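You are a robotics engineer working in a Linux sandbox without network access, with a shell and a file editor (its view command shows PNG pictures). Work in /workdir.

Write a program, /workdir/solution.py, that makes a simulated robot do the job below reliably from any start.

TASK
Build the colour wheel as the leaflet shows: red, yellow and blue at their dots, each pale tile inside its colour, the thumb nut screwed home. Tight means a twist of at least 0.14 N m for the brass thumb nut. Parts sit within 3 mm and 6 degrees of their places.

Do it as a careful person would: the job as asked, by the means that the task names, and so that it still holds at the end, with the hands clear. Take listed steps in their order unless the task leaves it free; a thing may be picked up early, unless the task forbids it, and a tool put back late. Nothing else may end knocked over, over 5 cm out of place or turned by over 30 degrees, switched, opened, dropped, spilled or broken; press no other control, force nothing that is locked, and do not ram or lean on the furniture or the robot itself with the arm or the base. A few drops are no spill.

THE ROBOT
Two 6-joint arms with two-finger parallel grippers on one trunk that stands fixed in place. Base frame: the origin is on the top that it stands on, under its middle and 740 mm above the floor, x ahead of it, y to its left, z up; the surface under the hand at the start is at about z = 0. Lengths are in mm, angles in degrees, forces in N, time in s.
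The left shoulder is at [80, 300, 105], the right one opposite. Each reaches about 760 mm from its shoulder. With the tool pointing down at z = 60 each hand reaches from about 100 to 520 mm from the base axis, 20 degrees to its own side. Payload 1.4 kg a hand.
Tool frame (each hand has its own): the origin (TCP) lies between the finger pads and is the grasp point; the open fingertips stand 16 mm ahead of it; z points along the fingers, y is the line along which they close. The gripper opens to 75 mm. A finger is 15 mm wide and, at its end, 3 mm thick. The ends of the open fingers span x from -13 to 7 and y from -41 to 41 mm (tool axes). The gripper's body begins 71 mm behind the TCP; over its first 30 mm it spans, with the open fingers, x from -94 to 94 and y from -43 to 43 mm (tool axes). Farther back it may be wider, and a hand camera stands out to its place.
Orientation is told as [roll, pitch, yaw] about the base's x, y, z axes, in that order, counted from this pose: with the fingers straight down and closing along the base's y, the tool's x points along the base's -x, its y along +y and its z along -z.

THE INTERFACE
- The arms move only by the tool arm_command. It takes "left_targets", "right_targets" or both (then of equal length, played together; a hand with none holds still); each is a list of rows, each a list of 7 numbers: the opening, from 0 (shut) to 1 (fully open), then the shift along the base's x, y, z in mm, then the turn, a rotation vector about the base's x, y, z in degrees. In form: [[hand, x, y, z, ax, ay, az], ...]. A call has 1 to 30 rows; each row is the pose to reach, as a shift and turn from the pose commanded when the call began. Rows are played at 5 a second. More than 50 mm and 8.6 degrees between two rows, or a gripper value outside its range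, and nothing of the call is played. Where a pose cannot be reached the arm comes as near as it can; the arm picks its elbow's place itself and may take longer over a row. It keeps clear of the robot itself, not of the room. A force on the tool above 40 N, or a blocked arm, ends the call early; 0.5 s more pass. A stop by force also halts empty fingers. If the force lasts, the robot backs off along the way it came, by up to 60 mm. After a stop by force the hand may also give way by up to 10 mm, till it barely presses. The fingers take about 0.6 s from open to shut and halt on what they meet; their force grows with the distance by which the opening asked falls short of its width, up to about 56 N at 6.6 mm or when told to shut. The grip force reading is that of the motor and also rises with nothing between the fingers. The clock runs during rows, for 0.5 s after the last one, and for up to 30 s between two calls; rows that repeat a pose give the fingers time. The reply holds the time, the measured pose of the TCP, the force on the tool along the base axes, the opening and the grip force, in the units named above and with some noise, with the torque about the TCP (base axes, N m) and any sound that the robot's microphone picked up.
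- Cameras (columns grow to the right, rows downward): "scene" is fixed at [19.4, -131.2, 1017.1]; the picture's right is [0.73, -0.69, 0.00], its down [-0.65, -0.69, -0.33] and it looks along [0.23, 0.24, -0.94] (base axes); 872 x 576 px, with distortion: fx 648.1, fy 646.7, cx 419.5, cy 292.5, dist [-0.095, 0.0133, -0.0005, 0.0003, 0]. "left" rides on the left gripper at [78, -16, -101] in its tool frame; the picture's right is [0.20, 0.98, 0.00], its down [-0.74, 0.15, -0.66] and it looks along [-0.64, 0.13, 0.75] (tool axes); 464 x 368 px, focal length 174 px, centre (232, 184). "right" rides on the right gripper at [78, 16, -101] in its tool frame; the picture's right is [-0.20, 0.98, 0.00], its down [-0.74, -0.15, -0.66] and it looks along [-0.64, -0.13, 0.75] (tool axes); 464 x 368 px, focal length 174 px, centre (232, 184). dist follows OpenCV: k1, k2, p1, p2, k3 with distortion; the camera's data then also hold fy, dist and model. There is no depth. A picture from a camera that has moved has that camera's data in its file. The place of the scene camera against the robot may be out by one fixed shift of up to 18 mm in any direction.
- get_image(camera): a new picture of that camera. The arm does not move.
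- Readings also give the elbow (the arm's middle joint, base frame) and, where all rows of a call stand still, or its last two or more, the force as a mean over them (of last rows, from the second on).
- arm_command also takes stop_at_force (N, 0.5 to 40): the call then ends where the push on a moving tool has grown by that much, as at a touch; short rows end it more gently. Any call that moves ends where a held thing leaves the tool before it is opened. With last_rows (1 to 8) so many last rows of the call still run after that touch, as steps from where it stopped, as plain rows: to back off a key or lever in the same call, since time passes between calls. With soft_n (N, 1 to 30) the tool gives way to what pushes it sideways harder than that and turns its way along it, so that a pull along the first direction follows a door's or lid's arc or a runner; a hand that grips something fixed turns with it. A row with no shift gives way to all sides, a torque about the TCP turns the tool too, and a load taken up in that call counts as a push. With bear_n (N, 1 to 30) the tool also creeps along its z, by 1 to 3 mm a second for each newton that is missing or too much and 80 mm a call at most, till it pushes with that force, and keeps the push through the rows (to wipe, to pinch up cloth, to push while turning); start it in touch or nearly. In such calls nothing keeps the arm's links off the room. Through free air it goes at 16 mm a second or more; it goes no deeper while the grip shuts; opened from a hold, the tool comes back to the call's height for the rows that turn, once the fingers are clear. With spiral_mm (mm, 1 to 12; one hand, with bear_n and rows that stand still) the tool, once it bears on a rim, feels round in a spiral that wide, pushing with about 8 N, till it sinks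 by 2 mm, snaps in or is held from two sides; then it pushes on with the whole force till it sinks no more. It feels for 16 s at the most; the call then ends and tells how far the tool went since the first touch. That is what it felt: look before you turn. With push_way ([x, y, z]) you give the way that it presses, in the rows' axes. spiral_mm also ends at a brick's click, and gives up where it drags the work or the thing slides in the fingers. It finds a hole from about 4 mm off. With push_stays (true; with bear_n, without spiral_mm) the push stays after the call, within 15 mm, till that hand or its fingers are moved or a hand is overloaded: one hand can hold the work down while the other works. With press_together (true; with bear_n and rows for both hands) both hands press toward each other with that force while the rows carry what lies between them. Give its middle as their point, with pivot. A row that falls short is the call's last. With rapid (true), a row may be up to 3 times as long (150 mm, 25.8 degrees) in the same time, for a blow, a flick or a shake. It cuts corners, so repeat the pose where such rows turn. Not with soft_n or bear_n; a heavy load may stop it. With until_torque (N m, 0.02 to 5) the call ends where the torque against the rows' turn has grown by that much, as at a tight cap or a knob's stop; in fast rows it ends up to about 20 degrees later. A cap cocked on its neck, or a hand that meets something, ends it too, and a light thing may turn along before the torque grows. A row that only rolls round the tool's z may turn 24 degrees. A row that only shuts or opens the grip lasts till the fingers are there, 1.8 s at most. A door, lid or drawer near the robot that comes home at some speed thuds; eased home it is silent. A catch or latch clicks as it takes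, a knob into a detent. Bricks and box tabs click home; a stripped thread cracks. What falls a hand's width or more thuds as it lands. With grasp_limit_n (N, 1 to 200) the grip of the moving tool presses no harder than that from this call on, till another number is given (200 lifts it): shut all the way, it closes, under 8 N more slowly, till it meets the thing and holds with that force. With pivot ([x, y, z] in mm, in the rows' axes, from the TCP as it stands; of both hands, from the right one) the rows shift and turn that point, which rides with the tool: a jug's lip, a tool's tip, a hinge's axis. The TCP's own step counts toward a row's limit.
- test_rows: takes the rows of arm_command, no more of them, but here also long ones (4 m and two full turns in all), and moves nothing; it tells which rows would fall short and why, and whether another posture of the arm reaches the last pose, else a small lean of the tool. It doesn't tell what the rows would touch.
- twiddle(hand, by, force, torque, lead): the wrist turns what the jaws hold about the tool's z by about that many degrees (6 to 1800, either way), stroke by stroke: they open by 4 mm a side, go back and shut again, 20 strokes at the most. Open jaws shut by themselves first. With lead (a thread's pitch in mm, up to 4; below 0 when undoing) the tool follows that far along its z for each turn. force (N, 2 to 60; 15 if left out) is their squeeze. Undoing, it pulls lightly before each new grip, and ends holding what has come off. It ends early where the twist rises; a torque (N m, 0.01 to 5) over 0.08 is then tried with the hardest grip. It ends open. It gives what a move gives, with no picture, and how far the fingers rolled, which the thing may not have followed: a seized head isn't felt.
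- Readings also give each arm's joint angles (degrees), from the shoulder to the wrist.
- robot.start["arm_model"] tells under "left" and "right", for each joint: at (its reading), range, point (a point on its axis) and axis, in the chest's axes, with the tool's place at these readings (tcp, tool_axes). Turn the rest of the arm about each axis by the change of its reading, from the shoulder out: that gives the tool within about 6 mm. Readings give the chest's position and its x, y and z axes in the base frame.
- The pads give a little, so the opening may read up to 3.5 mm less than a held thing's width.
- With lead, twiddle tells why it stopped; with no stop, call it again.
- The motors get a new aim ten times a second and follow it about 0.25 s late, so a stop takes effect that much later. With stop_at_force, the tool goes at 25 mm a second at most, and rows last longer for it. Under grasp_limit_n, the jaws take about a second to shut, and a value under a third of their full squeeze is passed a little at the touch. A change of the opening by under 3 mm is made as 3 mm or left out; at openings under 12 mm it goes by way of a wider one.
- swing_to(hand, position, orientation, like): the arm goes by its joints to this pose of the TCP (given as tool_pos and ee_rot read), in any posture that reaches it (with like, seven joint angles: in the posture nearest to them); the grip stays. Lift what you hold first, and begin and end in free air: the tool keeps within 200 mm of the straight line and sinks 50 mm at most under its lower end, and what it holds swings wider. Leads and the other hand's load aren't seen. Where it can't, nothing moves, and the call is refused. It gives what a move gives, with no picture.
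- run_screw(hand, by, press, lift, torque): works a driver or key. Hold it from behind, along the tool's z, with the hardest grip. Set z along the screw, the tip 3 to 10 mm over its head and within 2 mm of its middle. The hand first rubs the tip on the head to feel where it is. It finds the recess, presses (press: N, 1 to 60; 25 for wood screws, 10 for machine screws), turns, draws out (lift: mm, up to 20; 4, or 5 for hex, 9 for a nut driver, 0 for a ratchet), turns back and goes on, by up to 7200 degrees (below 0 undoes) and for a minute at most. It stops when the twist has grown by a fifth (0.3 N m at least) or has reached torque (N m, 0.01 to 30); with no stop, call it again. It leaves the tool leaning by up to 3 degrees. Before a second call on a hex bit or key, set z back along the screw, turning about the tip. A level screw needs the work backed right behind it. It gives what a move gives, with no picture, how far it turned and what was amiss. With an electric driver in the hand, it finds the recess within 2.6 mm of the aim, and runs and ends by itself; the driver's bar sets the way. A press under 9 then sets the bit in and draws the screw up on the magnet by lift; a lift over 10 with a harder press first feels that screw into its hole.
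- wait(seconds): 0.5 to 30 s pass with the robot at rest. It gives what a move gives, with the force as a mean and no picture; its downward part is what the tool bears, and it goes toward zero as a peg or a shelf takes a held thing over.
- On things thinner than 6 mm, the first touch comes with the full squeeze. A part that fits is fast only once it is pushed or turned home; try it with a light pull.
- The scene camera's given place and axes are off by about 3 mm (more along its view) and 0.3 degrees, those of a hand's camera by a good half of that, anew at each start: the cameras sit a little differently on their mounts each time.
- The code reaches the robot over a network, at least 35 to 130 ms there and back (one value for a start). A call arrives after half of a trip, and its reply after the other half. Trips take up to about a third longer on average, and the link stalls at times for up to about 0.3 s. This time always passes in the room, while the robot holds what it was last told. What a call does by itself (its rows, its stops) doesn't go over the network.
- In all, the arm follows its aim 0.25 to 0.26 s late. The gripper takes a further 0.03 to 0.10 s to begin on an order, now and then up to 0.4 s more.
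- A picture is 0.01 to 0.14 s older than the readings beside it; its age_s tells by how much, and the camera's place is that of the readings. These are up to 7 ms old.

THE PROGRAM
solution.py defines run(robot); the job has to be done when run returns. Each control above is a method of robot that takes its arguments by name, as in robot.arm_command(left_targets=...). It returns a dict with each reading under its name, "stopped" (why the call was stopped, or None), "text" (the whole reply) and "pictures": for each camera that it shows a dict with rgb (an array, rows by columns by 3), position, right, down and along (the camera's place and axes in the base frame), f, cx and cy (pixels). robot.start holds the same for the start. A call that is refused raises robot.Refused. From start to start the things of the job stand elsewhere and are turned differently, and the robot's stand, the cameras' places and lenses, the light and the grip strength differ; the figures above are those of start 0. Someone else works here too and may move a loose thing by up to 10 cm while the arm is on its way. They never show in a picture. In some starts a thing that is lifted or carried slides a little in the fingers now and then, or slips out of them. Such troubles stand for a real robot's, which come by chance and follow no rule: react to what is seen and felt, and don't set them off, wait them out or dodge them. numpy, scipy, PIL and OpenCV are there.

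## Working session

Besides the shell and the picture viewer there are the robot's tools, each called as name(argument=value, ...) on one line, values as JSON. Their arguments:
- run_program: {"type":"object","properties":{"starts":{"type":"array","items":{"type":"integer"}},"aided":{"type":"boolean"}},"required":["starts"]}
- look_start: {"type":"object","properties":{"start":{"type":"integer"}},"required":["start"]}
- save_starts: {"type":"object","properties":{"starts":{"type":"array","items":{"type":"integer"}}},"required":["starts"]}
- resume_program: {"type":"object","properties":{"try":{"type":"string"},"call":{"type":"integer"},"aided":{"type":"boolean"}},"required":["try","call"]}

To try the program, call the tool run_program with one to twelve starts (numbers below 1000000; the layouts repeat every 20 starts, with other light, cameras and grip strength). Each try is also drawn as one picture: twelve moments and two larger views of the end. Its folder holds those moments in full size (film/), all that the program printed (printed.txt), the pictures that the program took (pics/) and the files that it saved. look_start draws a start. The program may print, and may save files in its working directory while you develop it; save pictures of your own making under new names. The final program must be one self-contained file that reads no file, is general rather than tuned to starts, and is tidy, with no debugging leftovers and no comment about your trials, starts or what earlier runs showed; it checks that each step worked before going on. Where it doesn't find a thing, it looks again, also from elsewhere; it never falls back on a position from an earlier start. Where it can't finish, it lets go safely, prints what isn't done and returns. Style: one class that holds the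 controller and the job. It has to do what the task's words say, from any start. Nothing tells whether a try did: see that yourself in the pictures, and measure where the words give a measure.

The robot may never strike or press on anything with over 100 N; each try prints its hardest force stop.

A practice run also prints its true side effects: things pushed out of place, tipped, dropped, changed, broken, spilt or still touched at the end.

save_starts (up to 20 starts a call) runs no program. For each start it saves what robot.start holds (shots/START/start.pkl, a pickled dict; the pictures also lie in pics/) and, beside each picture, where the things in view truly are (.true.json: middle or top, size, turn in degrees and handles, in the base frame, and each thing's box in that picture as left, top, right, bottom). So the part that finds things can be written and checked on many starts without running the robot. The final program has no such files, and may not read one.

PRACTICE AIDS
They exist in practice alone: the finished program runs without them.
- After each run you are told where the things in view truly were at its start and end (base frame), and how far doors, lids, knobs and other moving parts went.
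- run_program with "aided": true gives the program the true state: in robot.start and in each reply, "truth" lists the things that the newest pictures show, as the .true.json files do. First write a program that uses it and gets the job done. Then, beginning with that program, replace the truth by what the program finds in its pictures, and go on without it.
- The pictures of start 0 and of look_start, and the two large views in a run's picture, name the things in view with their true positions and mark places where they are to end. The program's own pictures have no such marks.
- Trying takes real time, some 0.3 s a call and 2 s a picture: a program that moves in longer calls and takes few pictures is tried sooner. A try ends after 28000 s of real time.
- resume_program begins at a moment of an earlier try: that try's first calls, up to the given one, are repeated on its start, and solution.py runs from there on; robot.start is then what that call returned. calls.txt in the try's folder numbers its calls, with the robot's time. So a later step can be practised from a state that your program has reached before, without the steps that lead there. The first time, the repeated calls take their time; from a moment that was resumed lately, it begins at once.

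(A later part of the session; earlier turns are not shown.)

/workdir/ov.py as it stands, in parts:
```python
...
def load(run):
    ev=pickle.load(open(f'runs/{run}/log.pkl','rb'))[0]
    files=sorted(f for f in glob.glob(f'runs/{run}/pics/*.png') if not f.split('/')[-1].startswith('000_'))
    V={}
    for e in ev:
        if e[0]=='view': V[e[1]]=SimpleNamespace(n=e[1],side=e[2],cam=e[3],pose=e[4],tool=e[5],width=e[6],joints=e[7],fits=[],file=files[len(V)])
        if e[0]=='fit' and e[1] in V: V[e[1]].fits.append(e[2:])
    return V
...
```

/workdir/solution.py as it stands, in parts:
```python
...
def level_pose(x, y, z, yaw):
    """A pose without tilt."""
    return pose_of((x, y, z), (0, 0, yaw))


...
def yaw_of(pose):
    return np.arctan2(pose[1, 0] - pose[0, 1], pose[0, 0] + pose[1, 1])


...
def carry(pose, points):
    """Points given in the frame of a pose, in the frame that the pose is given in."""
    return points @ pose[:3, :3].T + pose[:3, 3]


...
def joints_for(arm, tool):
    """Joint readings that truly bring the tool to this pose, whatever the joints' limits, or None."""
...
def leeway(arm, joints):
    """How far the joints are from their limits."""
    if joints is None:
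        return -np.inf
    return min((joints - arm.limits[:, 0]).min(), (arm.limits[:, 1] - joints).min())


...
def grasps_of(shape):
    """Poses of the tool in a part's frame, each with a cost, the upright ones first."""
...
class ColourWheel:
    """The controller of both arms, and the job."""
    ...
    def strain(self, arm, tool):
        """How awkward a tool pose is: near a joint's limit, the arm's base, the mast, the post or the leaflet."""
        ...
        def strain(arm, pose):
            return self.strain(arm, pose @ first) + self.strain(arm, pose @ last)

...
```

run_program(starts=[50012,50113,50214,50315,50416,50517,50618,50719,50820,50921,51022,51123], aided=false)

```text
start 50012: the program ran to its end; ended at 1312 s after 599 calls; force stops 0; side effects: none; picture: runs/040_start50012/film.png
truly, at the start (base frame, mm): colour wheel board middle [362.0, 59.0, 34.0], turned -84.0 degrees; large red tile middle [375.0, -194.0, 18.0], turned -5.0 degrees; large orange tile middle [447.0, 378.0, 18.0], turned -102.0 degrees; large yellow tile middle [267.0, 379.0, 18.0], turned 80.0 degrees; large green tile middle [265.0, -160.0, 18.0], turned -96.0 degrees; large blue tile middle [357.0, 387.0, 18.0], turned -118.0 degrees; large purple tile middle [464.0, -163.0, 18.0], turned 96.0 degrees; small pale red tile middle [260.0, 259.0, 18.0], turned -60.0 degrees; small pale orange tile middle [333.0, -256.0, 18.0], turned 5.0 degrees; small pale yellow tile middle [403.0, -254.0, 18.0], turned -170.0 degrees; small pale green tile middle [393.0, 262.0, 18.0], turned -110.0 degrees; small pale blue tile middle [263.0, -255.0, 18.0], turned -20.0 degrees; small pale purple tile middle [328.0, 257.0, 18.0], turned 70.0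 degrees; wooden spacer middle [462.0, 257.0, 16.0], turned -90.0 degrees; black pointer middle [318.0, -313.0, 11.0], turned -90.0 degrees; brass thumb nut middle [465.0, -293.0, 11.0], turned 90.0 degrees
truly, at the end (base frame, mm): colour wheel board middle [362.0, 59.0, 34.0], turned -84.0 degrees; large red tile middle [436.0, 67.0, 25.0], turned -84.0 degrees; large orange tile middle [407.0, -1.0, 25.0], turned -144.0 degrees; large yellow tile middle [332.0, -9.0, 25.0], turned 157.0 degrees; large green tile middle [288.0, 50.0, 25.0], turned 97.0 degrees; large blue tile middle [319.0, 119.0, 25.0], turned 36.0 degrees; large purple tile middle [393.0, 128.0, 25.0], turned -24.0 degrees; small pale red tile middle [399.0, 63.0, 25.0], turned -84.0 degrees; small pale orange tile middle [385.0, 29.0, 25.0], turned -144.0 degrees; small pale yellow tile middle [348.0, 26.0, 25.0], turned 156.0 degrees; small pale green tile middle [325.0, 55.0, 25.0], turned 96.0 degrees; small pale blue tile middle [341.0, 88.0, 25.0], turned 36.0 degrees; small pale purple tile middle [377.0, 93.0, 25.0], turned -24.0 degrees; wooden spacer middle [362.0, 59.0, 31.0], turned 67.0 degrees; black pointer middle [363.0, 59.0, 50.0], turned 36.0 degrees; brass thumb nut middle [362.0, 59.0, 65.0], turned -173.0 degrees
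The spacer needs another try.
The colour wheel is built and its nut is tight.

start 50113: the program ran to its end; ended at 1072 s after 469 calls; force stops 0; side effects: none; picture: runs/040_start50113/film.png
truly, at the start (base frame, mm): colour wheel board middle [343.0, -2.0, 34.0], turned -92.0 degrees; large red tile middle [353.0, -244.0, 18.0], turned -83.0 degrees; large orange tile middle [435.0, 335.0, 18.0], turned -98.0 degrees; large yellow tile middle [255.0, 324.0, 18.0], turned 84.0 degrees; large green tile middle [255.0, -242.0, 18.0], turned -97.0 degrees; large blue tile middle [358.0, 327.0, 18.0], turned -76.0 degrees; large purple tile middle [454.0, -247.0, 18.0], turned 95.0 degrees; small pale red tile middle [256.0, 204.0, 18.0], turned -56.0 degrees; small pale orange tile middle [323.0, -338.0, 18.0], turned 4.0 degrees; small pale yellow tile middle [392.0, -337.0, 18.0], turned -171.0 degrees; small pale green tile middle [388.0, 216.0, 18.0], turned -106.0 degrees; small pale blue tile middle [252.0, -337.0, 18.0], turned -21.0 degrees; small pale purple tile middle [323.0, 207.0, 18.0], turned 74.0 degrees; wooden spacer middle [457.0, 216.0, 16.0], turned -86.0 degrees; black pointer middle [307.0, -395.0, 11.0], turned -91.0 degrees; brass thumb nut middle [454.0, -377.0, 11.0], turned 89.0 degrees
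truly, at the end (base frame, mm): colour wheel board middle [344.0, -2.0, 34.0], turned -92.0 degrees; large red tile middle [419.0, -6.0, 25.0], turned -93.0 degrees; large orange tile middle [378.0, -68.0, 25.0], turned -152.0 degrees; large yellow tile middle [305.0, -66.0, 25.0], turned 148.0 degrees; large green tile middle [270.0, 0.0, 25.0], turned 87.0 degrees; large blue tile middle [310.0, 64.0, 25.0], turned 28.0 degrees; large purple tile middle [384.0, 61.0, 25.0], turned -33.0 degrees; small pale red tile middle [381.0, -3.0, 25.0], turned -93.0 degrees; small pale orange tile middle [361.0, -35.0, 25.0], turned -152.0 degrees; small pale yellow tile middle [324.0, -33.0, 25.0], turned 148.0 degrees; small pale green tile middle [307.0, 0.0, 25.0], turned 88.0 degrees; small pale blue tile middle [327.0, 30.0, 25.0], turned 28.0 degrees; small pale purple tile middle [364.0, 30.0, 25.0], turned -32.0 degrees; wooden spacer middle [344.0, -2.0, 31.0], turned -149.0 degrees; black pointer middle [344.0, -3.0, 50.0], turned -152.0 degrees; brass thumb nut middle [344.0, -2.0, 65.0], turned -33.0 degrees
The colour wheel is built and its nut is tight.

start 50214: the program ran to its end; ended at 1106 s after 492 calls; force stops 0; side effects: none; picture: runs/040_start50214/film.png
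truly, at the start (base frame, mm): colour wheel board middle [294.0, -2.0, 34.0], turned -83.0 degrees; large red tile middle [297.0, -224.0, 18.0], turned -83.0 degrees; large orange tile middle [404.0, 331.0, 18.0], turned -102.0 degrees; large yellow tile middle [223.0, 331.0, 18.0], turned 80.0 degrees; large blue tile middle [310.0, 327.0, 18.0], turned -76.0 degrees; large purple tile middle [398.0, -227.0, 18.0], turned 95.0 degrees; small pale red tile middle [216.0, 211.0, 18.0], turned -60.0 degrees; small pale orange tile middle [266.0, -318.0, 18.0], turned 4.0 degrees; small pale yellow tile middle [336.0, -317.0, 18.0], turned -171.0 degrees; small pale green tile middle [349.0, 214.0, 18.0], turned -110.0 degrees; small pale blue tile middle [196.0, -317.0, 18.0], turned -21.0 degrees; small pale purple tile middle [284.0, 210.0, 18.0], turned 70.0 degrees; wooden spacer middle [418.0, 210.0, 16.0], turned -90.0 degrees; black pointer middle [250.0, -375.0, 11.0], turned -91.0 degrees; brass thumb nut middle [397.0, -357.0, 11.0], turned 89.0 degrees; tile tray middle [315.0, 280.0, 7.0], turned -90.0 degrees
truly, at the end (base frame, mm): colour wheel board middle [295.0, -3.0, 34.0], turned -83.0 degrees; large red tile middle [369.0, 5.0, 25.0], turned -83.0 degrees; large orange tile middle [340.0, -62.0, 25.0], turned -143.0 degrees; large yellow tile middle [266.0, -72.0, 25.0], turned 157.0 degrees; large green tile middle [221.0, -13.0, 25.0], turned 97.0 degrees; large blue tile middle [250.0, 56.0, 25.0], turned 37.0 degrees; large purple tile middle [324.0, 65.0, 25.0], turned -23.0 degrees; small pale red tile middle [332.0, 2.0, 25.0], turned -83.0 degrees; small pale orange tile middle [317.0, -33.0, 25.0], turned -143.0 degrees; small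 pale yellow tile middle [280.0, -37.0, 25.0], turned 157.0 degrees; small pale green tile middle [258.0, -7.0, 25.0], turned 97.0 degrees; small pale blue tile middle [272.0, 26.0, 25.0], turned 37.0 degrees; small pale purple tile middle [309.0, 31.0, 25.0], turned -23.0 degrees; wooden spacer middle [295.0, -3.0, 31.0], turned -114.0 degrees; black pointer middle [295.0, -4.0, 50.0], turned -143.0 degrees; brass thumb nut middle [295.0, -3.0, 65.0], turned 126.0 degrees
The large yellow tile needs another try.
The spacer needs another try.
The colour wheel is built and its nut is tight.

start 50315: the program ran to its end; ended at 1183 s after 525 calls; force stops 0; side effects: none; picture: runs/040_start50315/film.png
truly, at the start (base frame, mm): colour wheel board middle [374.0, 45.0, 34.0], turned 179.0 degrees; large red tile middle [349.0, -184.0, 18.0], turned -79.0 degrees; large orange tile middle [425.0, 371.0, 18.0], turned -101.0 degrees; large yellow tile middle [245.0, 370.0, 18.0], turned 81.0 degrees; large green tile middle [251.0, -189.0, 18.0], turned -93.0 degrees; large blue tile middle [331.0, 367.0, 18.0], turned -75.0 degrees; large purple tile middle [449.0, -179.0, 18.0], turned 99.0 degrees; small pale red tile middle [239.0, 250.0, 18.0], turned -59.0 degrees; small pale orange tile middle [325.0, -280.0, 18.0], turned 8.0 degrees; small pale yellow tile middle [394.0, -274.0, 18.0], turned -167.0 degrees; small pale green tile middle [372.0, 254.0, 18.0], turned -109.0 degrees; small pale blue tile middle [254.0, -284.0, 18.0], turned -17.0 degrees; small pale purple tile middle [307.0, 249.0, 18.0], turned 71.0 degrees; wooden spacer middle [441.0, 251.0, 16.0], turned -89.0 degrees; black pointer middle [313.0, -338.0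, 11.0], turned -87.0 degrees; brass thumb nut middle [459.0, -309.0, 11.0], turned 93.0 degrees
truly, at the end (base frame, mm): colour wheel board middle [374.0, 45.0, 34.0], turned 179.0 degrees; large red tile middle [374.0, -30.0, 25.0], turned 180.0 degrees; large orange tile middle [309.0, 9.0, 25.0], turned 120.0 degrees; large yellow tile middle [310.0, 83.0, 25.0], turned 60.0 degrees; large green tile middle [375.0, 120.0, 25.0], turned 0.0 degrees; large blue tile middle [439.0, 83.0, 25.0], turned -61.0 degrees; large purple tile middle [438.0, 7.0, 25.0], turned -121.0 degrees; small pale red tile middle [375.0, 8.0, 25.0], turned 179.0 degrees; small pale orange tile middle [342.0, 26.0, 25.0], turned 119.0 degrees; small pale yellow tile middle [343.0, 64.0, 25.0], turned 60.0 degrees; small pale green tile middle [375.0, 82.0, 25.0], turned -1.0 degrees; small pale blue tile middle [406.0, 63.0, 25.0], turned -60.0 degrees; small pale purple tile middle [406.0, 27.0, 25.0], turned -121.0 degrees; black pointer middle [374.0, 45.0, 50.0], turned -60.0 degrees; brass thumb nut middle [374.0, 45.0, 65.0], turned -56.0 degrees; tile tray middle [337.0, 320.0, 7.0], turned -89.0 degrees
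The large purple tile needs another try.
The pale blue tile needs another try.
The colour wheel is built and its nut is tight.

start 50416: the program ran to its end; ended at 1138 s after 492 calls; force stops 0; side effects: none; picture: runs/040_start50416/film.png
truly, at the start (base frame, mm): colour wheel board middle [298.0, 50.0, 34.0], turned -176.0 degrees; large red tile middle [353.0, -179.0, 18.0], turned -117.0 degrees; large orange tile middle [435.0, 385.0, 18.0], turned -104.0 degrees; large yellow tile middle [255.0, 390.0, 18.0], turned 78.0 degrees; large green tile middle [244.0, -173.0, 18.0], turned -98.0 degrees; large blue tile middle [341.0, 384.0, 18.0], turned -78.0 degrees; large purple tile middle [443.0, -182.0, 18.0], turned 94.0 degrees; small pale red tile middle [245.0, 271.0, 18.0], turned -62.0 degrees; small pale orange tile middle [309.0, -271.0, 18.0], turned 3.0 degrees; small pale yellow tile middle [379.0, -271.0, 18.0], turned -172.0 degrees; small pale green tile middle [378.0, 270.0, 18.0], turned -112.0 degrees; small pale blue tile middle [239.0, -269.0, 18.0], turned -22.0 degrees; small pale purple tile middle [313.0, 267.0, 18.0], turned 68.0 degrees; wooden spacer middle [447.0, 264.0, 16.0], turned -92.0 degrees; black pointer middle [292.0, -327.0, 11.0], turned -92.0 degrees; brass thumb nut middle [440.0, -312.0, 11.0], turned 88.0 degrees
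truly, at the end (base frame, mm): colour wheel board middle [300.0, 49.0, 34.0], turned -176.0 degrees; large red tile middle [305.0, -26.0, 25.0], turned -176.0 degrees; large orange tile middle [238.0, 7.0, 25.0], turned 124.0 degrees; large yellow tile middle [233.0, 82.0, 25.0], turned 64.0 degrees; large green tile middle [294.0, 123.0, 25.0], turned 4.0 degrees; large blue tile middle [361.0, 91.0, 25.0], turned -56.0 degrees; large purple tile middle [366.0, 16.0, 25.0], turned -116.0 degrees; small pale red tile middle [303.0, 12.0, 25.0], turned -176.0 degrees; small pale orange tile middle [269.0, 28.0, 25.0], turned 124.0 degrees; small pale yellow tile middle [267.0, 64.0, 25.0], turned 64.0 degrees; small pale green tile middle [297.0, 86.0, 25.0], turned 4.0 degrees; small pale blue tile middle [330.0, 70.0, 25.0], turned -56.0 degrees; small pale purple tile middle [333.0, 33.0, 25.0], turned -116.0 degrees; wooden spacer middle [299.0, 49.0, 31.0], turned 32.0 degrees; black pointer middle [300.0, 48.0, 50.0], turned -56.0 degrees; brass thumb nut middle [300.0, 49.0, 65.0], turned -27.0 degrees
The colour wheel is built and its nut is tight.

start 50517: the program ran to its end; ended at 705 s after 306 calls; force stops 0; side effects: none; picture: runs/040_start50517/film.png
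truly, at the start (base frame, mm): colour wheel board middle [250.0, 53.0, 34.0], turned -89.0 degrees; large red tile middle [293.0, -176.0, 18.0], turned -87.0 degrees; large orange tile middle [383.0, 366.0, 18.0], turned -101.0 degrees; large yellow tile middle [203.0, 364.0, 18.0], turned 81.0 degrees; large green tile middle [196.0, -166.0, 18.0], turned -101.0 degrees; large blue tile middle [289.0, 361.0, 18.0], turned -75.0 degrees; large purple tile middle [393.0, -186.0, 18.0], turned 91.0 degrees; small pale red tile middle [198.0, 243.0, 18.0], turned -59.0 degrees; small pale orange tile middle [255.0, -267.0, 18.0], turned 0.0 degrees; small pale yellow tile middle [325.0, -272.0, 18.0], turned -175.0 degrees; small pale green tile middle [330.0, 249.0, 18.0], turned -109.0 degrees; small pale blue tile middle [185.0, -261.0, 18.0], turned -25.0 degrees; small pale purple tile middle [265.0, 243.0, 18.0], turned 71.0 degrees; wooden spacer middle [399.0, 245.0, 16.0], turned -89.0 degrees; black pointer middle [235.0, -323.0, 11.0], turned -95.0 degrees; brass thumb nut middle [383.0, -316.0, 11.0], turned 85.0 degrees
truly, at the end (base frame, mm): colour wheel board middle [249.0, 52.0, 34.0], turned -89.0 degrees; large red tile middle [324.0, 53.0, 25.0], turned -89.0 degrees; large orange tile middle [288.0, -11.0, 25.0], turned -148.0 degrees; large yellow tile middle [214.0, -13.0, 25.0], turned 151.0 degrees; large green tile middle [175.0, 51.0, 25.0], turned 91.0 degrees; large blue tile middle [211.0, 116.0, 25.0], turned 31.0 degrees; large purple tile middle [286.0, 118.0, 25.0], turned -29.0 degrees; small pale red tile middle [287.0, 53.0, 25.0], turned -88.0 degrees; small pale orange tile middle [269.0, 21.0, 25.0], turned -149.0 degrees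; small pale yellow tile middle [231.0, 20.0, 25.0], turned 151.0 degrees; small pale green tile middle [213.0, 51.0, 25.0], turned 91.0 degrees; small pale blue tile middle [231.0, 85.0, 25.0], turned 31.0 degrees; small pale purple tile middle [267.0, 85.0, 25.0], turned -29.0 degrees; wooden spacer middle [249.0, 53.0, 31.0], turned -148.0 degrees; black pointer middle [213.0, -296.0, 11.0], turned -89.0 degrees; brass thumb nut middle [383.0, -316.0, 11.0], turned 85.0 degrees
The pointer needs another try.
Stopped: the pointer is out of reach
Not done: the pointer isn't in its place; the thumb nut isn't in its place; the thumb nut isn't tight

start 50618: the program ran to its end; ended at 1128 s after 541 calls; force stops 0; side effects: none; picture: runs/040_start50618/film.png
truly, at the start (base frame, mm): colour wheel board middle [309.0, 3.0, 34.0], turned 87.0 degrees; large red tile middle [345.0, -245.0, 18.0], turned -76.0 degrees; large orange tile middle [426.0, 326.0, 18.0], turned -101.0 degrees; large yellow tile middle [246.0, 323.0, 18.0], turned 81.0 degrees; large green tile middle [247.0, -253.0, 18.0], turned -90.0 degrees; large blue tile middle [332.0, 321.0, 18.0], turned -75.0 degrees; large purple tile middle [445.0, -236.0, 18.0], turned 102.0 degrees; small pale red tile middle [241.0, 203.0, 18.0], turned -59.0 degrees; small pale orange tile middle [325.0, -342.0, 18.0], turned 11.0 degrees; small pale yellow tile middle [394.0, -333.0, 18.0], turned -164.0 degrees; small pale green tile middle [374.0, 209.0, 18.0], turned -109.0 degrees; small pale blue tile middle [255.0, -348.0, 18.0], turned -14.0 degrees; small pale purple tile middle [309.0, 203.0, 18.0], turned 71.0 degrees; wooden spacer middle [443.0, 206.0, 16.0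], turned -89.0 degrees; black pointer middle [315.0, -400.0, 11.0], turned -84.0 degrees; brass thumb nut middle [460.0, -366.0, 11.0], turned 96.0 degrees
truly, at the end (base frame, mm): colour wheel board middle [310.0, 2.0, 34.0], turned 87.0 degrees; large red tile middle [236.0, 5.0, 25.0], turned 87.0 degrees; large orange tile middle [276.0, 68.0, 25.0], turned 27.0 degrees; large yellow tile middle [350.0, 64.0, 25.0], turned -33.0 degrees; large green tile middle [385.0, -2.0, 25.0], turned -93.0 degrees; large blue tile middle [344.0, -65.0, 25.0], turned -153.0 degrees; large purple tile middle [269.0, -61.0, 25.0], turned 147.0 degrees; small pale red tile middle [273.0, 4.0, 25.0], turned 87.0 degrees; small pale orange tile middle [293.0, 34.0, 25.0], turned 27.0 degrees; small pale yellow tile middle [330.0, 32.0, 25.0], turned -33.0 degrees; small pale green tile middle [347.0, 0.0, 25.0], turned -93.0 degrees; small pale blue tile middle [328.0, -31.0, 25.0], turned -153.0 degrees; small pale purple tile middle [290.0, -30.0, 25.0], turned 148.0 degrees; wooden spacer middle [310.0, 2.0, 31.0], turned 59.0 degrees; black pointer middle [310.0, 2.0, 50.0], turned 27.0 degrees; brass thumb nut middle [310.0, 2.0, 65.0], turned -28.0 degrees
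The colour wheel is built and its nut is tight.

start 50719: the program ran to its end; ended at 1102 s after 525 calls; force stops 0; side effects: none; picture: runs/040_start50719/film.png
truly, at the start (base frame, mm): colour wheel board middle [305.0, 2.0, 34.0], turned -82.0 degrees; large red tile middle [365.0, -220.0, 18.0], turned -82.0 degrees; large orange tile middle [439.0, 328.0, 18.0], turned -103.0 degrees; large yellow tile middle [258.0, 332.0, 18.0], turned 79.0 degrees; large green tile middle [267.0, -220.0, 18.0], turned -96.0 degrees; large blue tile middle [345.0, 326.0, 18.0], turned -77.0 degrees; large purple tile middle [465.0, -222.0, 18.0], turned 96.0 degrees; small pale red tile middle [249.0, 212.0, 18.0], turned -61.0 degrees; small pale orange tile middle [335.0, -315.0, 18.0], turned 5.0 degrees; small pale yellow tile middle [405.0, -313.0, 18.0], turned -170.0 degrees; small pale green tile middle [382.0, 212.0, 18.0], turned -111.0 degrees; small pale blue tile middle [265.0, -315.0, 18.0], turned -20.0 degrees; small pale purple tile middle [316.0, 209.0, 18.0], turned 69.0 degrees; wooden spacer middle [450.0, 207.0, 16.0], turned -91.0 degrees; black pointer middle [320.0, -372.0, 11.0], turned -90.0 degrees; brass thumb nut middle [467.0, -352.0, 11.0], turned 90.0 degrees
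truly, at the end (base frame, mm): colour wheel board middle [306.0, 0.0, 34.0], turned -82.0 degrees; large red tile middle [379.0, 11.0, 25.0], turned -81.0 degrees; large orange tile middle [351.0, -58.0, 25.0], turned -142.0 degrees; large yellow tile middle [278.0, -69.0, 25.0], turned 158.0 degrees; large green tile middle [232.0, -10.0, 25.0], turned 98.0 degrees; large blue tile middle [259.0, 59.0, 25.0], turned 38.0 degrees; large purple tile middle [334.0, 70.0, 25.0], turned -21.0 degrees; small pale red tile middle [342.0, 6.0, 25.0], turned -82.0 degrees; small pale orange tile middle [329.0, -28.0, 25.0], turned -142.0 degrees; small pale yellow tile middle [292.0, -34.0, 25.0], turned 158.0 degrees; small pale green tile middle [269.0, -5.0, 25.0], turned 98.0 degrees; small pale blue tile middle [282.0, 29.0, 25.0], turned 38.0 degrees; small pale purple tile middle [319.0, 35.0, 25.0], turned -22.0 degrees; wooden spacer middle [305.0, 1.0, 31.0], turned -142.0 degrees; black pointer middle [306.0, 0.0, 50.0], turned -142.0 degrees; brass thumb nut middle [306.0, 0.0, 65.0], turned 127.0 degrees
The colour wheel is built and its nut is tight.

start 50820: the program ran to its end; ended at 1355 s after 582 calls; force stops 0; side effects: none; picture: runs/040_start50820/film.png
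truly, at the start (base frame, mm): colour wheel board middle [374.0, 117.0, 34.0], turned -89.0 degrees; large red tile middle [356.0, -140.0, 18.0], turned -86.0 degrees; large orange tile middle [454.0, 431.0, 18.0], turned -102.0 degrees; large yellow tile middle [273.0, 431.0, 18.0], turned 80.0 degrees; large blue tile middle [360.0, 427.0, 18.0], turned -76.0 degrees; large purple tile middle [456.0, -149.0, 18.0], turned 92.0 degrees; small pale red tile middle [266.0, 311.0, 18.0], turned -60.0 degrees; small pale orange tile middle [319.0, -233.0, 18.0], turned 1.0 degrees; small pale yellow tile middle [389.0, -236.0, 18.0], turned -174.0 degrees; small pale green tile middle [399.0, 314.0, 18.0], turned -110.0 degrees; small pale blue tile middle [249.0, -227.0, 18.0], turned -24.0 degrees; small pale purple tile middle [334.0, 310.0, 18.0], turned 70.0 degrees; wooden spacer middle [468.0, 310.0, 16.0], turned -90.0 degrees; black pointer middle [300.0, -288.0, 11.0], turned -94.0 degrees; brass thumb nut middle [448.0, -279.0, 11.0], turned 86.0 degrees; tile tray middle [365.0, 380.0, 7.0], turned -90.0 degrees
truly, at the end (base frame, mm): colour wheel board middle [374.0, 117.0, 34.0], turned -89.0 degrees; large red tile middle [448.0, 118.0, 25.0], turned -89.0 degrees; large orange tile middle [412.0, 53.0, 25.0], turned -149.0 degrees; large yellow tile middle [338.0, 51.0, 25.0], turned 151.0 degrees; large green tile middle [299.0, 115.0, 25.0], turned 91.0 degrees; large blue tile middle [336.0, 181.0, 25.0], turned 31.0 degrees; large purple tile middle [410.0, 183.0, 25.0], turned -29.0 degrees; small pale red tile middle [411.0, 118.0, 25.0], turned -90.0 degrees; small pale orange tile middle [393.0, 85.0, 25.0], turned -150.0 degrees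; small pale yellow tile middle [356.0, 84.0, 25.0], turned 151.0 degrees; small pale green tile middle [337.0, 117.0, 25.0], turned 91.0 degrees; small pale blue tile middle [355.0, 149.0, 25.0], turned 31.0 degrees; small pale purple tile middle [392.0, 150.0, 25.0], turned -29.0 degrees; wooden spacer middle [373.0, 117.0, 31.0], turned -119.0 degrees; black pointer middle [373.0, 117.0, 50.0], turned 31.0 degrees; brass thumb nut middle [374.0, 117.0, 65.0], turned 176.0 degrees
The colour wheel is built and its nut is tight.

start 50921: the program ran to its end; ended at 1153 s after 528 calls; force stops 0; side effects: none; picture: runs/040_start50921/film.png
truly, at the start (base frame, mm): colour wheel board middle [339.0, -5.0, 34.0], turned -91.0 degrees; large red tile middle [333.0, -225.0, 18.0], turned -77.0 degrees; large orange tile middle [442.0, 314.0, 18.0], turned -111.0 degrees; large yellow tile middle [264.0, 343.0, 18.0], turned 71.0 degrees; large green tile middle [235.0, -233.0, 18.0], turned -91.0 degrees; large blue tile middle [349.0, 325.0, 18.0], turned -85.0 degrees; large purple tile middle [433.0, -216.0, 18.0], turned 101.0 degrees; small pale red tile middle [238.0, 226.0, 18.0], turned -69.0 degrees; small pale orange tile middle [312.0, -321.0, 18.0], turned 10.0 degrees; small pale yellow tile middle [382.0, -313.0, 18.0], turned -165.0 degrees; small pale green tile middle [370.0, 208.0, 18.0], turned -119.0 degrees; small pale blue tile middle [242.0, -328.0, 18.0], turned -15.0 degrees; small pale purple tile middle [305.0, 214.0, 18.0], turned 61.0 degrees; wooden spacer middle [437.0, 192.0, 16.0], turned -99.0 degrees; black pointer middle [303.0, -380.0, 11.0], turned -85.0 degrees; brass thumb nut middle [447.0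, -346.0, 11.0], turned 95.0 degrees
truly, at the end (base frame, mm): colour wheel board middle [341.0, -4.0, 34.0], turned -91.0 degrees; large red tile middle [416.0, -6.0, 25.0], turned -91.0 degrees; large orange tile middle [377.0, -70.0, 25.0], turned -151.0 degrees; large yellow tile middle [303.0, -68.0, 25.0], turned 149.0 degrees; large green tile middle [267.0, -4.0, 25.0], turned 89.0 degrees; large blue tile middle [305.0, 61.0, 25.0], turned 29.0 degrees; large purple tile middle [380.0, 59.0, 25.0], turned -31.0 degrees; small pale red tile middle [378.0, -5.0, 25.0], turned -91.0 degrees; small pale orange tile middle [360.0, -37.0, 25.0], turned -151.0 degrees; small pale yellow tile middle [322.0, -36.0, 25.0], turned 149.0 degrees; small pale green tile middle [304.0, -4.0, 25.0], turned 89.0 degrees; small pale blue tile middle [323.0, 28.0, 25.0], turned 29.0 degrees; small pale purple tile middle [361.0, 27.0, 25.0], turned -32.0 degrees; wooden spacer middle [341.0, -4.0, 31.0], turned -102.0 degrees; black pointer middle [341.0, -5.0, 50.0], turned -151.0 degrees; brass thumb nut middle [341.0, -4.0, 65.0], turned -55.0 degrees
The large orange tile needs another try.
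The colour wheel is built and its nut is tight.

start 51022: the program ran to its end; ended at 1172 s after 518 calls; force stops 0; side effects: none; picture: runs/040_start51022/film.png
truly, at the start (base frame, mm): colour wheel board middle [253.0, 106.0, 34.0], turned -94.0 degrees; large red tile middle [292.0, -143.0, 18.0], turned -75.0 degrees; large orange tile middle [381.0, 427.0, 18.0], turned -102.0 degrees; large yellow tile middle [201.0, 426.0, 18.0], turned 80.0 degrees; large green tile middle [195.0, -154.0, 18.0], turned -89.0 degrees; large blue tile middle [287.0, 422.0, 18.0], turned -76.0 degrees; large purple tile middle [393.0, -132.0, 18.0], turned 103.0 degrees; small pale red tile middle [194.0, 306.0, 18.0], turned -60.0 degrees; small pale orange tile middle [275.0, -241.0, 18.0], turned 12.0 degrees; small pale yellow tile middle [344.0, -230.0, 18.0], turned -163.0 degrees; small pale green tile middle [327.0, 310.0, 18.0], turned -110.0 degrees; small pale blue tile middle [205.0, -249.0, 18.0], turned -13.0 degrees; small pale purple tile middle [262.0, 305.0, 18.0], turned 70.0 degrees; wooden spacer middle [396.0, 306.0, 16.0], turned -90.0 degrees; black pointer middle [267.0, -299.0, 11.0], turned -83.0 degrees; brass thumb nut middle [410.0, -261.0, 11.0], turned 97.0 degrees
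truly, at the end (base frame, mm): colour wheel board middle [253.0, 107.0, 34.0], turned -94.0 degrees; large red tile middle [328.0, 101.0, 25.0], turned -94.0 degrees; large orange tile middle [286.0, 40.0, 25.0], turned -154.0 degrees; large yellow tile middle [211.0, 44.0, 25.0], turned 146.0 degrees; large green tile middle [179.0, 111.0, 25.0], turned 86.0 degrees; large blue tile middle [220.0, 174.0, 25.0], turned 26.0 degrees; large purple tile middle [295.0, 169.0, 25.0], turned -34.0 degrees; small pale red tile middle [290.0, 105.0, 25.0], turned -94.0 degrees; small pale orange tile middle [269.0, 74.0, 25.0], turned -154.0 degrees; small pale yellow tile middle [233.0, 76.0, 25.0], turned 145.0 degrees; small pale green tile middle [216.0, 109.0, 25.0], turned 86.0 degrees; small pale blue tile middle [237.0, 140.0, 25.0], turned 26.0 degrees; small pale purple tile middle [274.0, 138.0, 25.0], turned -33.0 degrees; wooden spacer middle [253.0, 107.0, 31.0], turned 57.0 degrees; black pointer middle [253.0, 106.0, 50.0], turned 26.0 degrees; brass thumb nut middle [253.0, 107.0, 65.0], turned 123.0 degrees
The colour wheel is built and its nut is tight.

start 51123: the program ran to its end; ended at 1211 s after 560 calls; force stops 0; side effects: none; picture: runs/040_start51123/film.png
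truly, at the start (base frame, mm): colour wheel board middle [335.0, -5.0, 34.0], turned -88.0 degrees; large red tile middle [329.0, -221.0, 18.0], turned -78.0 degrees; large orange tile middle [444.0, 326.0, 18.0], turned -103.0 degrees; large yellow tile middle [263.0, 330.0, 18.0], turned 79.0 degrees; large green tile middle [231.0, -226.0, 18.0], turned -92.0 degrees; large blue tile middle [350.0, 324.0, 18.0], turned -77.0 degrees; large purple tile middle [429.0, -215.0, 18.0], turned 100.0 degrees; small pale red tile middle [254.0, 210.0, 18.0], turned -61.0 degrees; small pale orange tile middle [305.0, -317.0, 18.0], turned 9.0 degrees; small pale yellow tile middle [375.0, -311.0, 18.0], turned -166.0 degrees; small pale green tile middle [387.0, 211.0, 18.0], turned -111.0 degrees; small pale blue tile middle [235.0, -322.0, 18.0], turned -16.0 degrees; small pale purple tile middle [322.0, 207.0, 18.0], turned 69.0 degrees; wooden spacer middle [456.0, 205.0, 16.0], turned -91.0 degrees; black pointer middle [294.0, -375.0, 11.0], turned -86.0 degrees; brass thumb nut middle [439.0, -345.0, 11.0], turned 94.0 degrees
truly, at the end (base frame, mm): colour wheel board middle [335.0, -6.0, 34.0], turned -88.0 degrees; large red tile middle [410.0, -3.0, 25.0], turned -87.0 degrees; large orange tile middle [375.0, -68.0, 25.0], turned -148.0 degrees; large yellow tile middle [301.0, -72.0, 25.0], turned 152.0 degrees; large green tile middle [260.0, -9.0, 25.0], turned 92.0 degrees; large blue tile middle [295.0, 57.0, 25.0], turned 32.0 degrees; large purple tile middle [370.0, 60.0, 25.0], turned -28.0 degrees; small pale red tile middle [372.0, -4.0, 25.0], turned -88.0 degrees; small pale orange tile middle [355.0, -37.0, 25.0], turned -148.0 degrees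; small pale yellow tile middle [318.0, -38.0, 25.0], turned 152.0 degrees; small pale green tile middle [299.0, -7.0, 25.0], turned 92.0 degrees; small pale blue tile middle [315.0, 25.0, 25.0], turned 32.0 degrees; small pale purple tile middle [352.0, 27.0, 25.0], turned -28.0 degrees; wooden spacer middle [335.0, -6.0, 31.0], turned -148.0 degrees; black pointer middle [335.0, -6.0, 50.0], turned -148.0 degrees; brass thumb nut middle [335.0, -6.0, 65.0], turned 158.0 degrees
The colour wheel is built and its nut is tight.
```

View /workdir/runs/040_start50517/film.png

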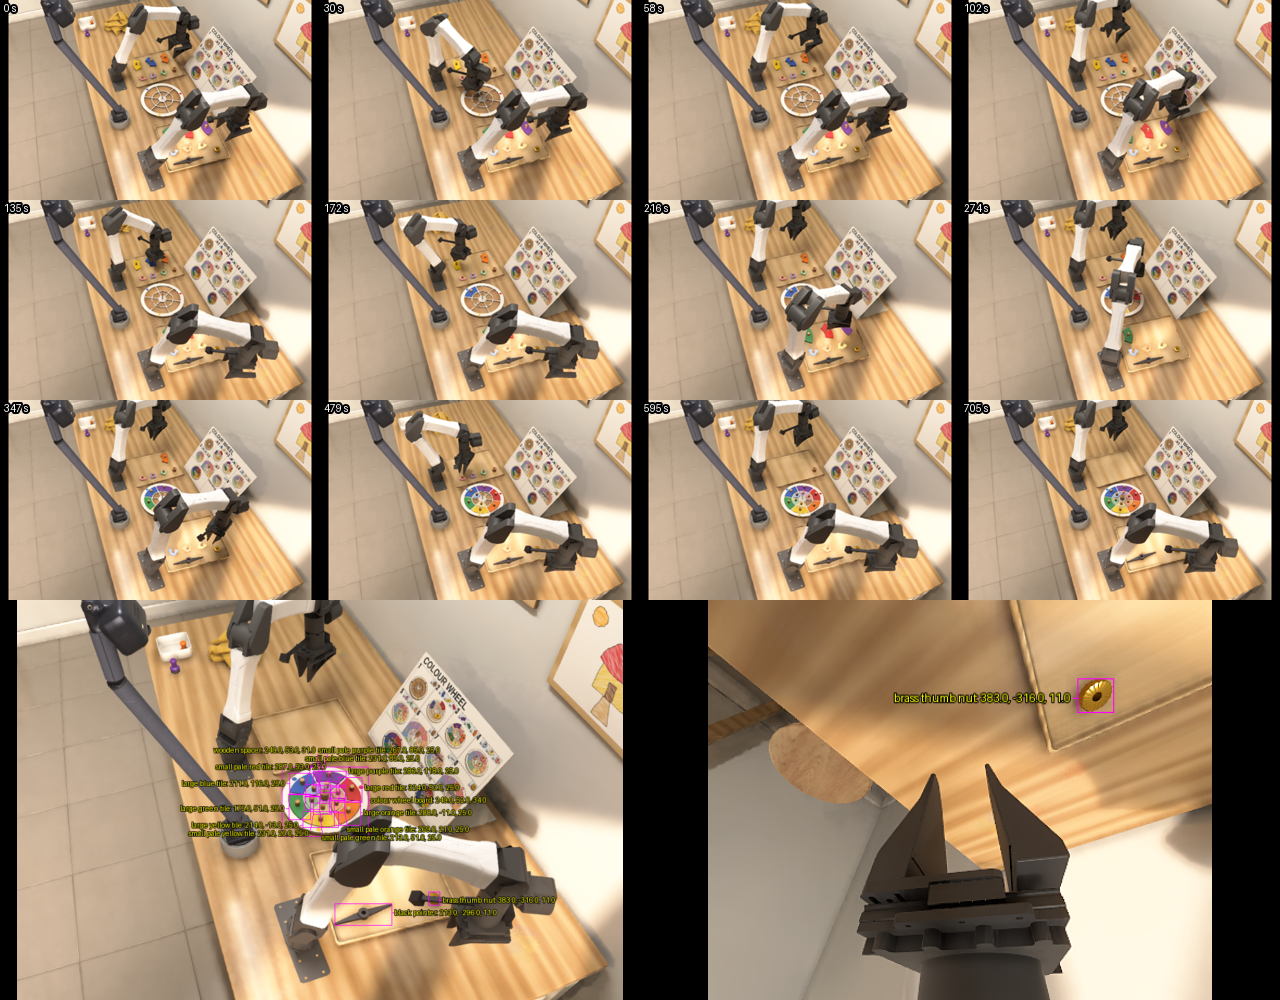

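```bash
cd /workdir; ls runs/040_start50517 | head; tail -30 runs/040_start50517/calls.txt; ls runs/040_start50517/pics | tail -12; ls tmp/*.py; cat src/z_dev.py; cat build.py
```

```text
calls.txt
film
film.png
pics
printed.txt
solution.py
277 635.7 s arm_command
278 636.9 s arm_command
279 638.4 s arm_command
280 638.5 s get_image
281 644.4 s arm_command
282 650.5 s arm_command
283 650.6 s get_image
284 654.3 s arm_command
285 654.5 s get_image
286 657.3 s arm_command
287 660.4 s arm_command
288 662.2 s arm_command
289 663.3 s arm_command
290 664.9 s arm_command
291 665.1 s get_image
292 668.8 s arm_command
293 668.9 s get_image
294 672.0 s arm_command
295 672.1 s get_image
296 678.8 s arm_command
297 681.3 s arm_command
298 685.5 s arm_command
299 686.8 s arm_command
300 688.4 s arm_command
301 688.6 s get_image
302 695.7 s arm_command
303 697.3 s arm_command
304 700.4 s arm_command
305 700.5 s get_image
306 705.3 s arm_command
330_left.json
330_left.png
337_left.json
337_left.png
339_left.json
339_left.png
341_left.json
341_left.png
347_left.json
347_left.png
352_right.json
352_right.png
tmp/bd.py
tmp/chaos.py
tmp/crop.py
tmp/final_018.py
tmp/final_026.py
tmp/final_038.py
tmp/final_040.py
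tmp/g1.py
tmp/g2.py
tmp/g3.py
tmp/g4.py
tmp/g5.py
tmp/glib.py
tmp/lagF.py
tmp/lagrange.py
tmp/lf.py
tmp/m.py
tmp/ms.py
tmp/nh.py
tmp/pv.py
tmp/sheet.py
tmp/slip.py
tmp/snd.py
tmp/st.py
tmp/t1.py
tmp/t10.py
tmp/t11.py
tmp/t12.py
tmp/t13.py
tmp/t2.py
tmp/t3.py
tmp/t4.py
tmp/t5.py
tmp/t6.py
tmp/t7.py
tmp/t8.py
tmp/t9.py
tmp/unused.py


def tilt_of(pose):
    return np.arccos(np.clip(abs(pose[2, 2]), 0, 1))




import pickle, traceback, time as _time, base64, zlib
np.set_printoptions(precision=2, suppress=True, linewidth=200)
def _fmt(v):
    if isinstance(v, (float, np.floating)): return '%.2f' % v
    if isinstance(v, (np.ndarray, list, tuple)):
        try: return '[' + ' '.join('%.2f' % x for x in np.ravel(v)) + ']'
        except Exception: return str(v)
    return str(v)
def _shape_name(s): return None if s is None else [n for n in ('LARGE', 'SMALL', 'SPACER', 'POINTER', 'NUT', 'ON_EDGE', 'OVERTURNED') if globals()[n] is s][0]
class Proxy:
    def __init__(self, robot): self._r = robot; self.truth = robot.start.get('truth'); self.history = []
    def __getattr__(self, name): return getattr(self._r, name)
    def get_image(self, **k):
        r = self._r.get_image(**k); self.truth = r.get('truth'); self.history.append(self.truth); return r
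    drop = 0
    def arm_command(self, **k):
        job = self.job
        key = [n for n in k if n.endswith('_targets')][0]; rows = k[key]
        if job.held and rows[0][0] == 0 and 'grasp_limit_n' not in k and job.held.name not in job.dropped and job.rng.random() < self.drop * (2.5 if len(rows) > 8 and job.held.near is not None and abs(np.array(rows)[:, 1:3]).max() > 40 else .5):
            job.dropped.append(job.held.name); n = job.rng.integers(1, min(28, len(rows)) + 1)
            r = self._r.arm_command(**{key: rows[:n] + [[.6] + rows[n - 1][1:]] * 2})
            r = dict(self._r.arm_command(**{key: [[0, 0, 0, 0, 0, 0, 0]] * 2})); r['stopped'] = 'SIMULATED DROP'
            job.note('DROP', job.held.name, r[key[:-8] + '_tool_pos'])
            return r
        return self._r.arm_command(**k)
class Dev(ColourWheel):
    shift = 0
    def install(self, part):
        if self.rng.random() < self.shift:
            b = levelled(self.arms[0].board, LATTICE_Z); a = self.rng.uniform(0, 6.3); d = self.rng.uniform(20, 80)
            c = b @ level_pose(d * np.cos(a), d * np.sin(a), 0, self.rng.uniform(-.4, .4)) @ inverse(b)
            for arm in self.arms: arm.board = c @ arm.board
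            self.note('SHIFT BOARD', d)
        super().install(part)
    def ease_along(self, arm, legs, fade=10):
        done = super().ease_along(arm, legs, fade); pose = legs[-1][0]
        self.note('ease miss', np.r_[self.tool(arm)[:3, 3] - pose[:3, 3], turn_of(self.tool(arm) @ inverse(pose)) / DEG], 'F', self.reply[arm.side + '_force'])
        return done
    def truth(self, part, pose):
        T = self.robot.truth or []
        T = T.get('things', []) if isinstance(T, dict) else T
        key = part.name.replace('pale', 'small pale')
        for t in T:
            if key in t['name']: return 'dz %.1f tilt %s at %s yaw %s' % (t['foot_top_z'][1] - pose[2, 3] - part.shape.top, t['tilt'], t['centre'], t['yaw'])
    def __init__(self, robot):
        robot = Proxy(robot); robot.job = self; self.dropped = []; self.rng = np.random.default_rng(int(abs(robot.start['left_tool_pos'][0]) * 10) if 'left_tool_pos' in robot.start else 1)
        self.events = []; self.ncall = 0; self.npic = 0; self.out = open('notes.txt', 'w'); self.states = {}; self.t0 = _time.time()
        if STATE is None: super().__init__(robot)
        else:
            self.robot, self.reply = robot, robot.start
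            d = pickle.loads(zlib.decompress(base64.b64decode(STATE)))
            for p in d['parts']:
                p.shape = globals()[p.shape]
                if p.seen is not None: p.seen.shape = p.shape
            vars(self).update(d)
            self.dropped = []; self.pointer, self.nut = self.parts[-2:]
            for p in self.parts:
                if not hasattr(p, 'misses'): p.misses = []; p.failures = [f[:2] for f in p.failures]
            if 'left_width' not in self.reply: self.reply = d['last_reply']
    def note(self, *a):
        print('%6.1f c%d p%d' % (self.reply['time_s'], self.ncall, self.npic), *map(_fmt, a), file=self.out, flush=True)
    def log(self, kind, *a):
        if kind == 'call':
            self.ncall += 1
            control, arm, args = a
            r = {k: v for k, v in self.reply.items() if k not in ('pictures', 'truth')}
            self.events.append(('call', self.ncall, control, arm.side, args, r, arm.joints))
            if self.reply['stopped']: self.note('STOPPED', self.reply['stopped'])
            elif 'short' in self.reply['text'] or 'reach' in self.reply['text']: self.note('TEXT', self.reply['text'][:300].replace('\n', ' | '))
        elif kind == 'view':
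            self.ncall += 1; self.npic += 1
            arm, picture, view = a
            self.events.append(('view', self.npic, arm.side, dict(f=picture['f'], cx=picture['cx'], cy=picture['cy'], white=arm.white), view.pose, self.tool(arm), self.width(arm), arm.joints, self.ncall))
        elif kind == 'fit':
            self.events.append(('fit', self.npic, _shape_name(a[0]), a[1].pose, a[1].share, a[1].count))
    def checkpoint(self, name):
        d = {k: v for k, v in vars(self).items() if k not in ('robot', 'reply', 'events', 'out', 'states', 't0', 'rng', 'insert')}
        d['last_reply'] = {k: v for k, v in self.reply.items() if k not in ('pictures', 'truth')}
        shapes = [p.shape for p in self.parts]
        for p in self.parts:
            p.shape = _shape_name(p.shape)
            if p.seen is not None: p.seen.shape = None
        self.states[self.ncall] = (name, pickle.dumps(d))
        for p, s in zip(self.parts, shapes):
            p.shape = s
            if p.seen is not None: p.seen.shape = s
        self.note('CHECKPOINT', name)
def run(robot):
    job = Dev(robot)
    try:
        MAIN(job)
    except Exception:
        job.note(traceback.format_exc()); print(traceback.format_exc()[-300:])
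    job.note('END real', _time.time() - job.t0)
    pickle.dump((job.events, job.states, job.robot.history), open('log.pkl', 'wb'))
    print('time', job.reply['time_s'], 'placed', sum(p.placed for p in job.parts))
"""build.py final | dev [main.py [run_dir ncall]]"""
import sys,re,pickle,base64,zlib
from types import SimpleNamespace
src=''.join(open(f'src/{n}.py').read() for n in ('a_head','b_arm','c_job'))
if sys.argv[1]=='final':
    src=''.join(l for l in src.splitlines(True) if '#DEV' not in l)
else:
    state=None
    if len(sys.argv)>3:
        state=base64.b64encode(zlib.compress(pickle.load(open(sys.argv[3]+'/log.pkl','rb'))[1][int(sys.argv[4])][1])).decode()
    src+=open('src/z_dev.py').read()+f'STATE = {state!r}\n'
    src+=open(sys.argv[2]).read() if len(sys.argv)>2 else 'def MAIN(job): job.work()\n'
compile(src,'solution.py','exec')
open('solution.py','w').write(src); print(len(src.splitlines()),'lines')
```

```bash
cd /workdir && ls shots | head -30; cat tmp/glib.py | head -60; python3 - <<'E'
import pickle,glob
s=pickle.load(open(sorted(glob.glob('shots/*/start.pkl'))[0],'rb'))
print(s['arm_model']['right'])
E
ls runs/040_start50517/pics | sort -n | tail -20; python3 tmp/ms.py 2>&1 | tail -3; cat tmp/ms.py
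```

```text
0
1
10
11
12
13
14
15
16
17
18
19
2
3
4
5
6
7
8
9
def nut_truth(job):
    T = job.robot.truth or []
    T = T.get('things', []) if isinstance(T, dict) else T
    return next((t for t in T if 'nut' in t['name']), None)
def shots(job, arm, xy, n=5):
    t = None
    for k in range(n):
        d = job.rng.uniform(-70, 70, 2) if k else np.zeros(2)
        arm.opening = OPEN
        tool = job.viewpoint(arm, level_pose(xy[0] + 20 + d[0], xy[1] + d[1], 0, 0), 0, -8 * DEG, 90)
        job.travel(arm, at_height(tool, max(90, job.cruising_height(arm, tool))))
        view = job.look(arm); t = nut_truth(job) or t
        job.note('SHOT', str(t))
        if t and k == 0: xy = t['centre'][:2]; first = view
    return t, view
def set_from_truth(job, arm, nut, t):
    tilt = t['tilt'] if np.isscalar(t['tilt']) else np.linalg.norm(t['tilt'])
    shape = NUT if tilt < 45 else ON_EDGE if tilt < 135 else OVERTURNED
    x, y = t['centre'][:2]
    tool = job.viewpoint(arm, level_pose(x - 20, y, 0, 0), 0, -8 * DEG, 75)
    job.travel(arm, tool); view = job.look(arm); job.note('SHOT', str(t))
    fits = [fit_edges(view, shape, level_pose(x + dx, y + dy, t['foot_top_z'][0], yaw * DEG), (8, 8, *FLAT, 15), (6, 4, 2.5, 1.5, 1.5))
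            for yaw in (range(0, 360, 20) if shape is ON_EDGE else [0]) for dx in (-5, 0, 5) for dy in (-5, 0, 5)]
    fit = max(fits, key=share_of); fit.shape, fit.worth, fit.colours = shape, fit.share, [colour_of(view, shape, fit.pose)]
    job.log('fit', shape, fit); job.note('TRUTHFIT', _shape_name(shape), fit.share, fit.count, fit.pose[:3, 3], yaw_of(fit.pose) / DEG, fit.colours[0][0])
    nut.shape, nut.seen, nut.fallen = shape, fit, False
def step(job, nut):
    arm, grasp, target, deliver = job.plan(nut)
    ok = job.approach(arm, nut, grasp) and job.pick(arm, nut, grasp) and deliver(arm, target)
    job.note('STEP', ok, _shape_name(nut.shape))
    return arm
{'at': [0.44, 26.36, 0.0, 73.72, 81.91, 89.57, 1.12], 'range': [[-148.0, 173.0], [-88.0, 118.0], [0.0, 0.0], [2.0, 175.0], [-88.0, 88.0], [2.0, 178.0], [-118.0, 118.0]], 'point': [[60.0, -300.0, -40.9], [80.0, -299.8, 0.0], [80.0, -299.8, 0.0], [197.2, -298.9, 236.6], [448.9, -297.0, 252.8], [485.8, -296.7, 177.5], [445.1, -296.8, 143.6]], 'axis': [[0.0, 0.0, 1.0], [-0.0077, 1.0, 0.0], [0.0, 0.0, 0.0], [-0.0077, 1.0, 0.0], [-0.0077, 1.0, 0.0], [-0.9994, -0.0077, 0.0347], [-0.0347, 0.0072, -0.9994]], 'slides': [False, False, False, False, False, False, False], 'tcp': [396.6, -295.3, 14.2], 'tool_axes': [[-0.9993, 0.0118, 0.0348], [0.0121, 0.9999, 0.0068], [-0.0347, 0.0072, -0.9994]]}
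317_right.json
317_right.png
321_right.json
321_right.png
325_right.json
325_right.png
328_left.json
328_left.png
330_left.json
330_left.png
337_left.json
337_left.png
339_left.json
339_left.png
341_left.json
341_left.png
347_left.json
347_left.png
352_right.json
352_right.png
    run=sys.argv[1]; a,b=int(sys.argv[2]),int(sys.argv[3])
        ~~~~~~~~^^^
IndexError: list index out of range
import sys,glob,cv2,numpy as np
run=sys.argv[1]; a,b=int(sys.argv[2]),int(sys.argv[3])
F=sorted(glob.glob(f'runs/{run}/pics/*_[lr]*.png'),key=lambda f:int(f.split('/')[-1].split('_')[0]))[2:]
T=[l.split() for l in open(f'runs/{run}/calls.txt') if 'get_image' in l]
ims=[]
for f,t in list(zip(F,T))[a:b]:
    im=cv2.imread(f); cv2.putText(im,f"c{t[0]} {t[1]}s {f.split('/')[-1][:-4]}",(4,360),0,.55,(0,255,255),1); ims.append(im)
ims+=[ims[0]*0]*(-len(ims)%3)
cv2.imwrite('tmp/a.png',np.vstack([np.hstack(ims[k:k+3]) for k in range(0,len(ims),3)]))
```

```bash
cd /workdir && cp -r src src_v9 && cat > tmp/reach.py <<'E'
import sys,pickle,importlib.util,numpy as np
from types import SimpleNamespace
spec=importlib.util.spec_from_file_location('S',sys.argv[1] if len(sys.argv)>1 else 'solution.py'); S=importlib.util.module_from_spec(spec); spec.loader.exec_module(S)
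def job_for(n=17,board=(250,53,-89)):
    st=pickle.load(open(f'shots/{n}/start.pkl','rb'))
    job=S.ColourWheel(SimpleNamespace(start=st))
    for a in job.arms: a.board=S.level_pose(board[0],board[1],S.LATTICE_Z,board[2]*S.DEG)
    return job
E
cat > tmp/r1.py <<'E'
exec(open('tmp/reach.py').read())
job=job_for()
job.far=445
src=S.level_pose(213,-296,4,1*S.DEG)
for arm in job.arms:
    print(arm.side, arm.points[0])
    for g,c in S.grasps_of(S.POINTER):
        t=src@g; corners=S.carry(t,S.BODY)
        j=S.joints_for(arm,t)
        print(c, round(S.yaw_of(t@S.DOWN)/S.DEG), 'from_base %.0f'%np.linalg.norm(corners[:,:2]-arm.points[0,:2],axis=1).min(), 'leeway %.1f'%(S.leeway(arm,j)/S.DEG), None if j is None else np.round(j/S.DEG), job.strain(arm,t))
E
python3 tmp/r1.py; python3 tmp/ms.py 040_start50517 -4 200 2>&1 | tail -1
```

```text
left [ 60.1 300.   64.2]
0 1 from_base 566 leeway -inf None inf
0 -179 from_base 558 leeway -inf None inf
1.5 1 from_base 565 leeway -inf None inf
1.5 -179 from_base 559 leeway -inf None inf
4.5 1 from_base 567 leeway -inf None inf
4.5 -179 from_base 557 leeway -inf None inf
6 1 from_base 564 leeway -inf None inf
6 -179 from_base 561 leeway -inf None inf
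12 1 from_base 564 leeway -inf None inf
12 -179 from_base 564 leeway -inf None inf
right [  60.1 -300.    64.2]
0 1 from_base 68 leeway 35.2 [  1. -12. 139.  53.  90.   0.] inf
0 -179 from_base 72 leeway -61.3 [   2.  -37.  153.   64.   90. -179.] inf
1.5 1 from_base 57 leeway 29.5 [  1. -23. 146.  48.  90.   0.] inf
1.5 -179 from_base 84 leeway -61.4 [   2.  -24.  146.   68.   90. -179.] inf
4.5 1 from_base 82 leeway 29.3 [  1.  -1. 133.  59.  90.   0.] 4.473848952426208
4.5 -179 from_base 64 leeway -61.0 [   2.  -50.  159.   62.   90. -179.] inf
6 1 from_base 49 leeway 23.0 [  2. -36. 152.  44.  90.   1.] inf
6 -179 from_base 98 leeway -61.6 [   1.  -13.  139.   73.   90. -180.] inf
12 1 from_base 44 leeway 16.5 [  2. -49. 158.  41.  90.   1.] inf
12 -179 from_base 115 leeway -61.6 [   1.   -2.  133.   79.   90. -180.] inf
```

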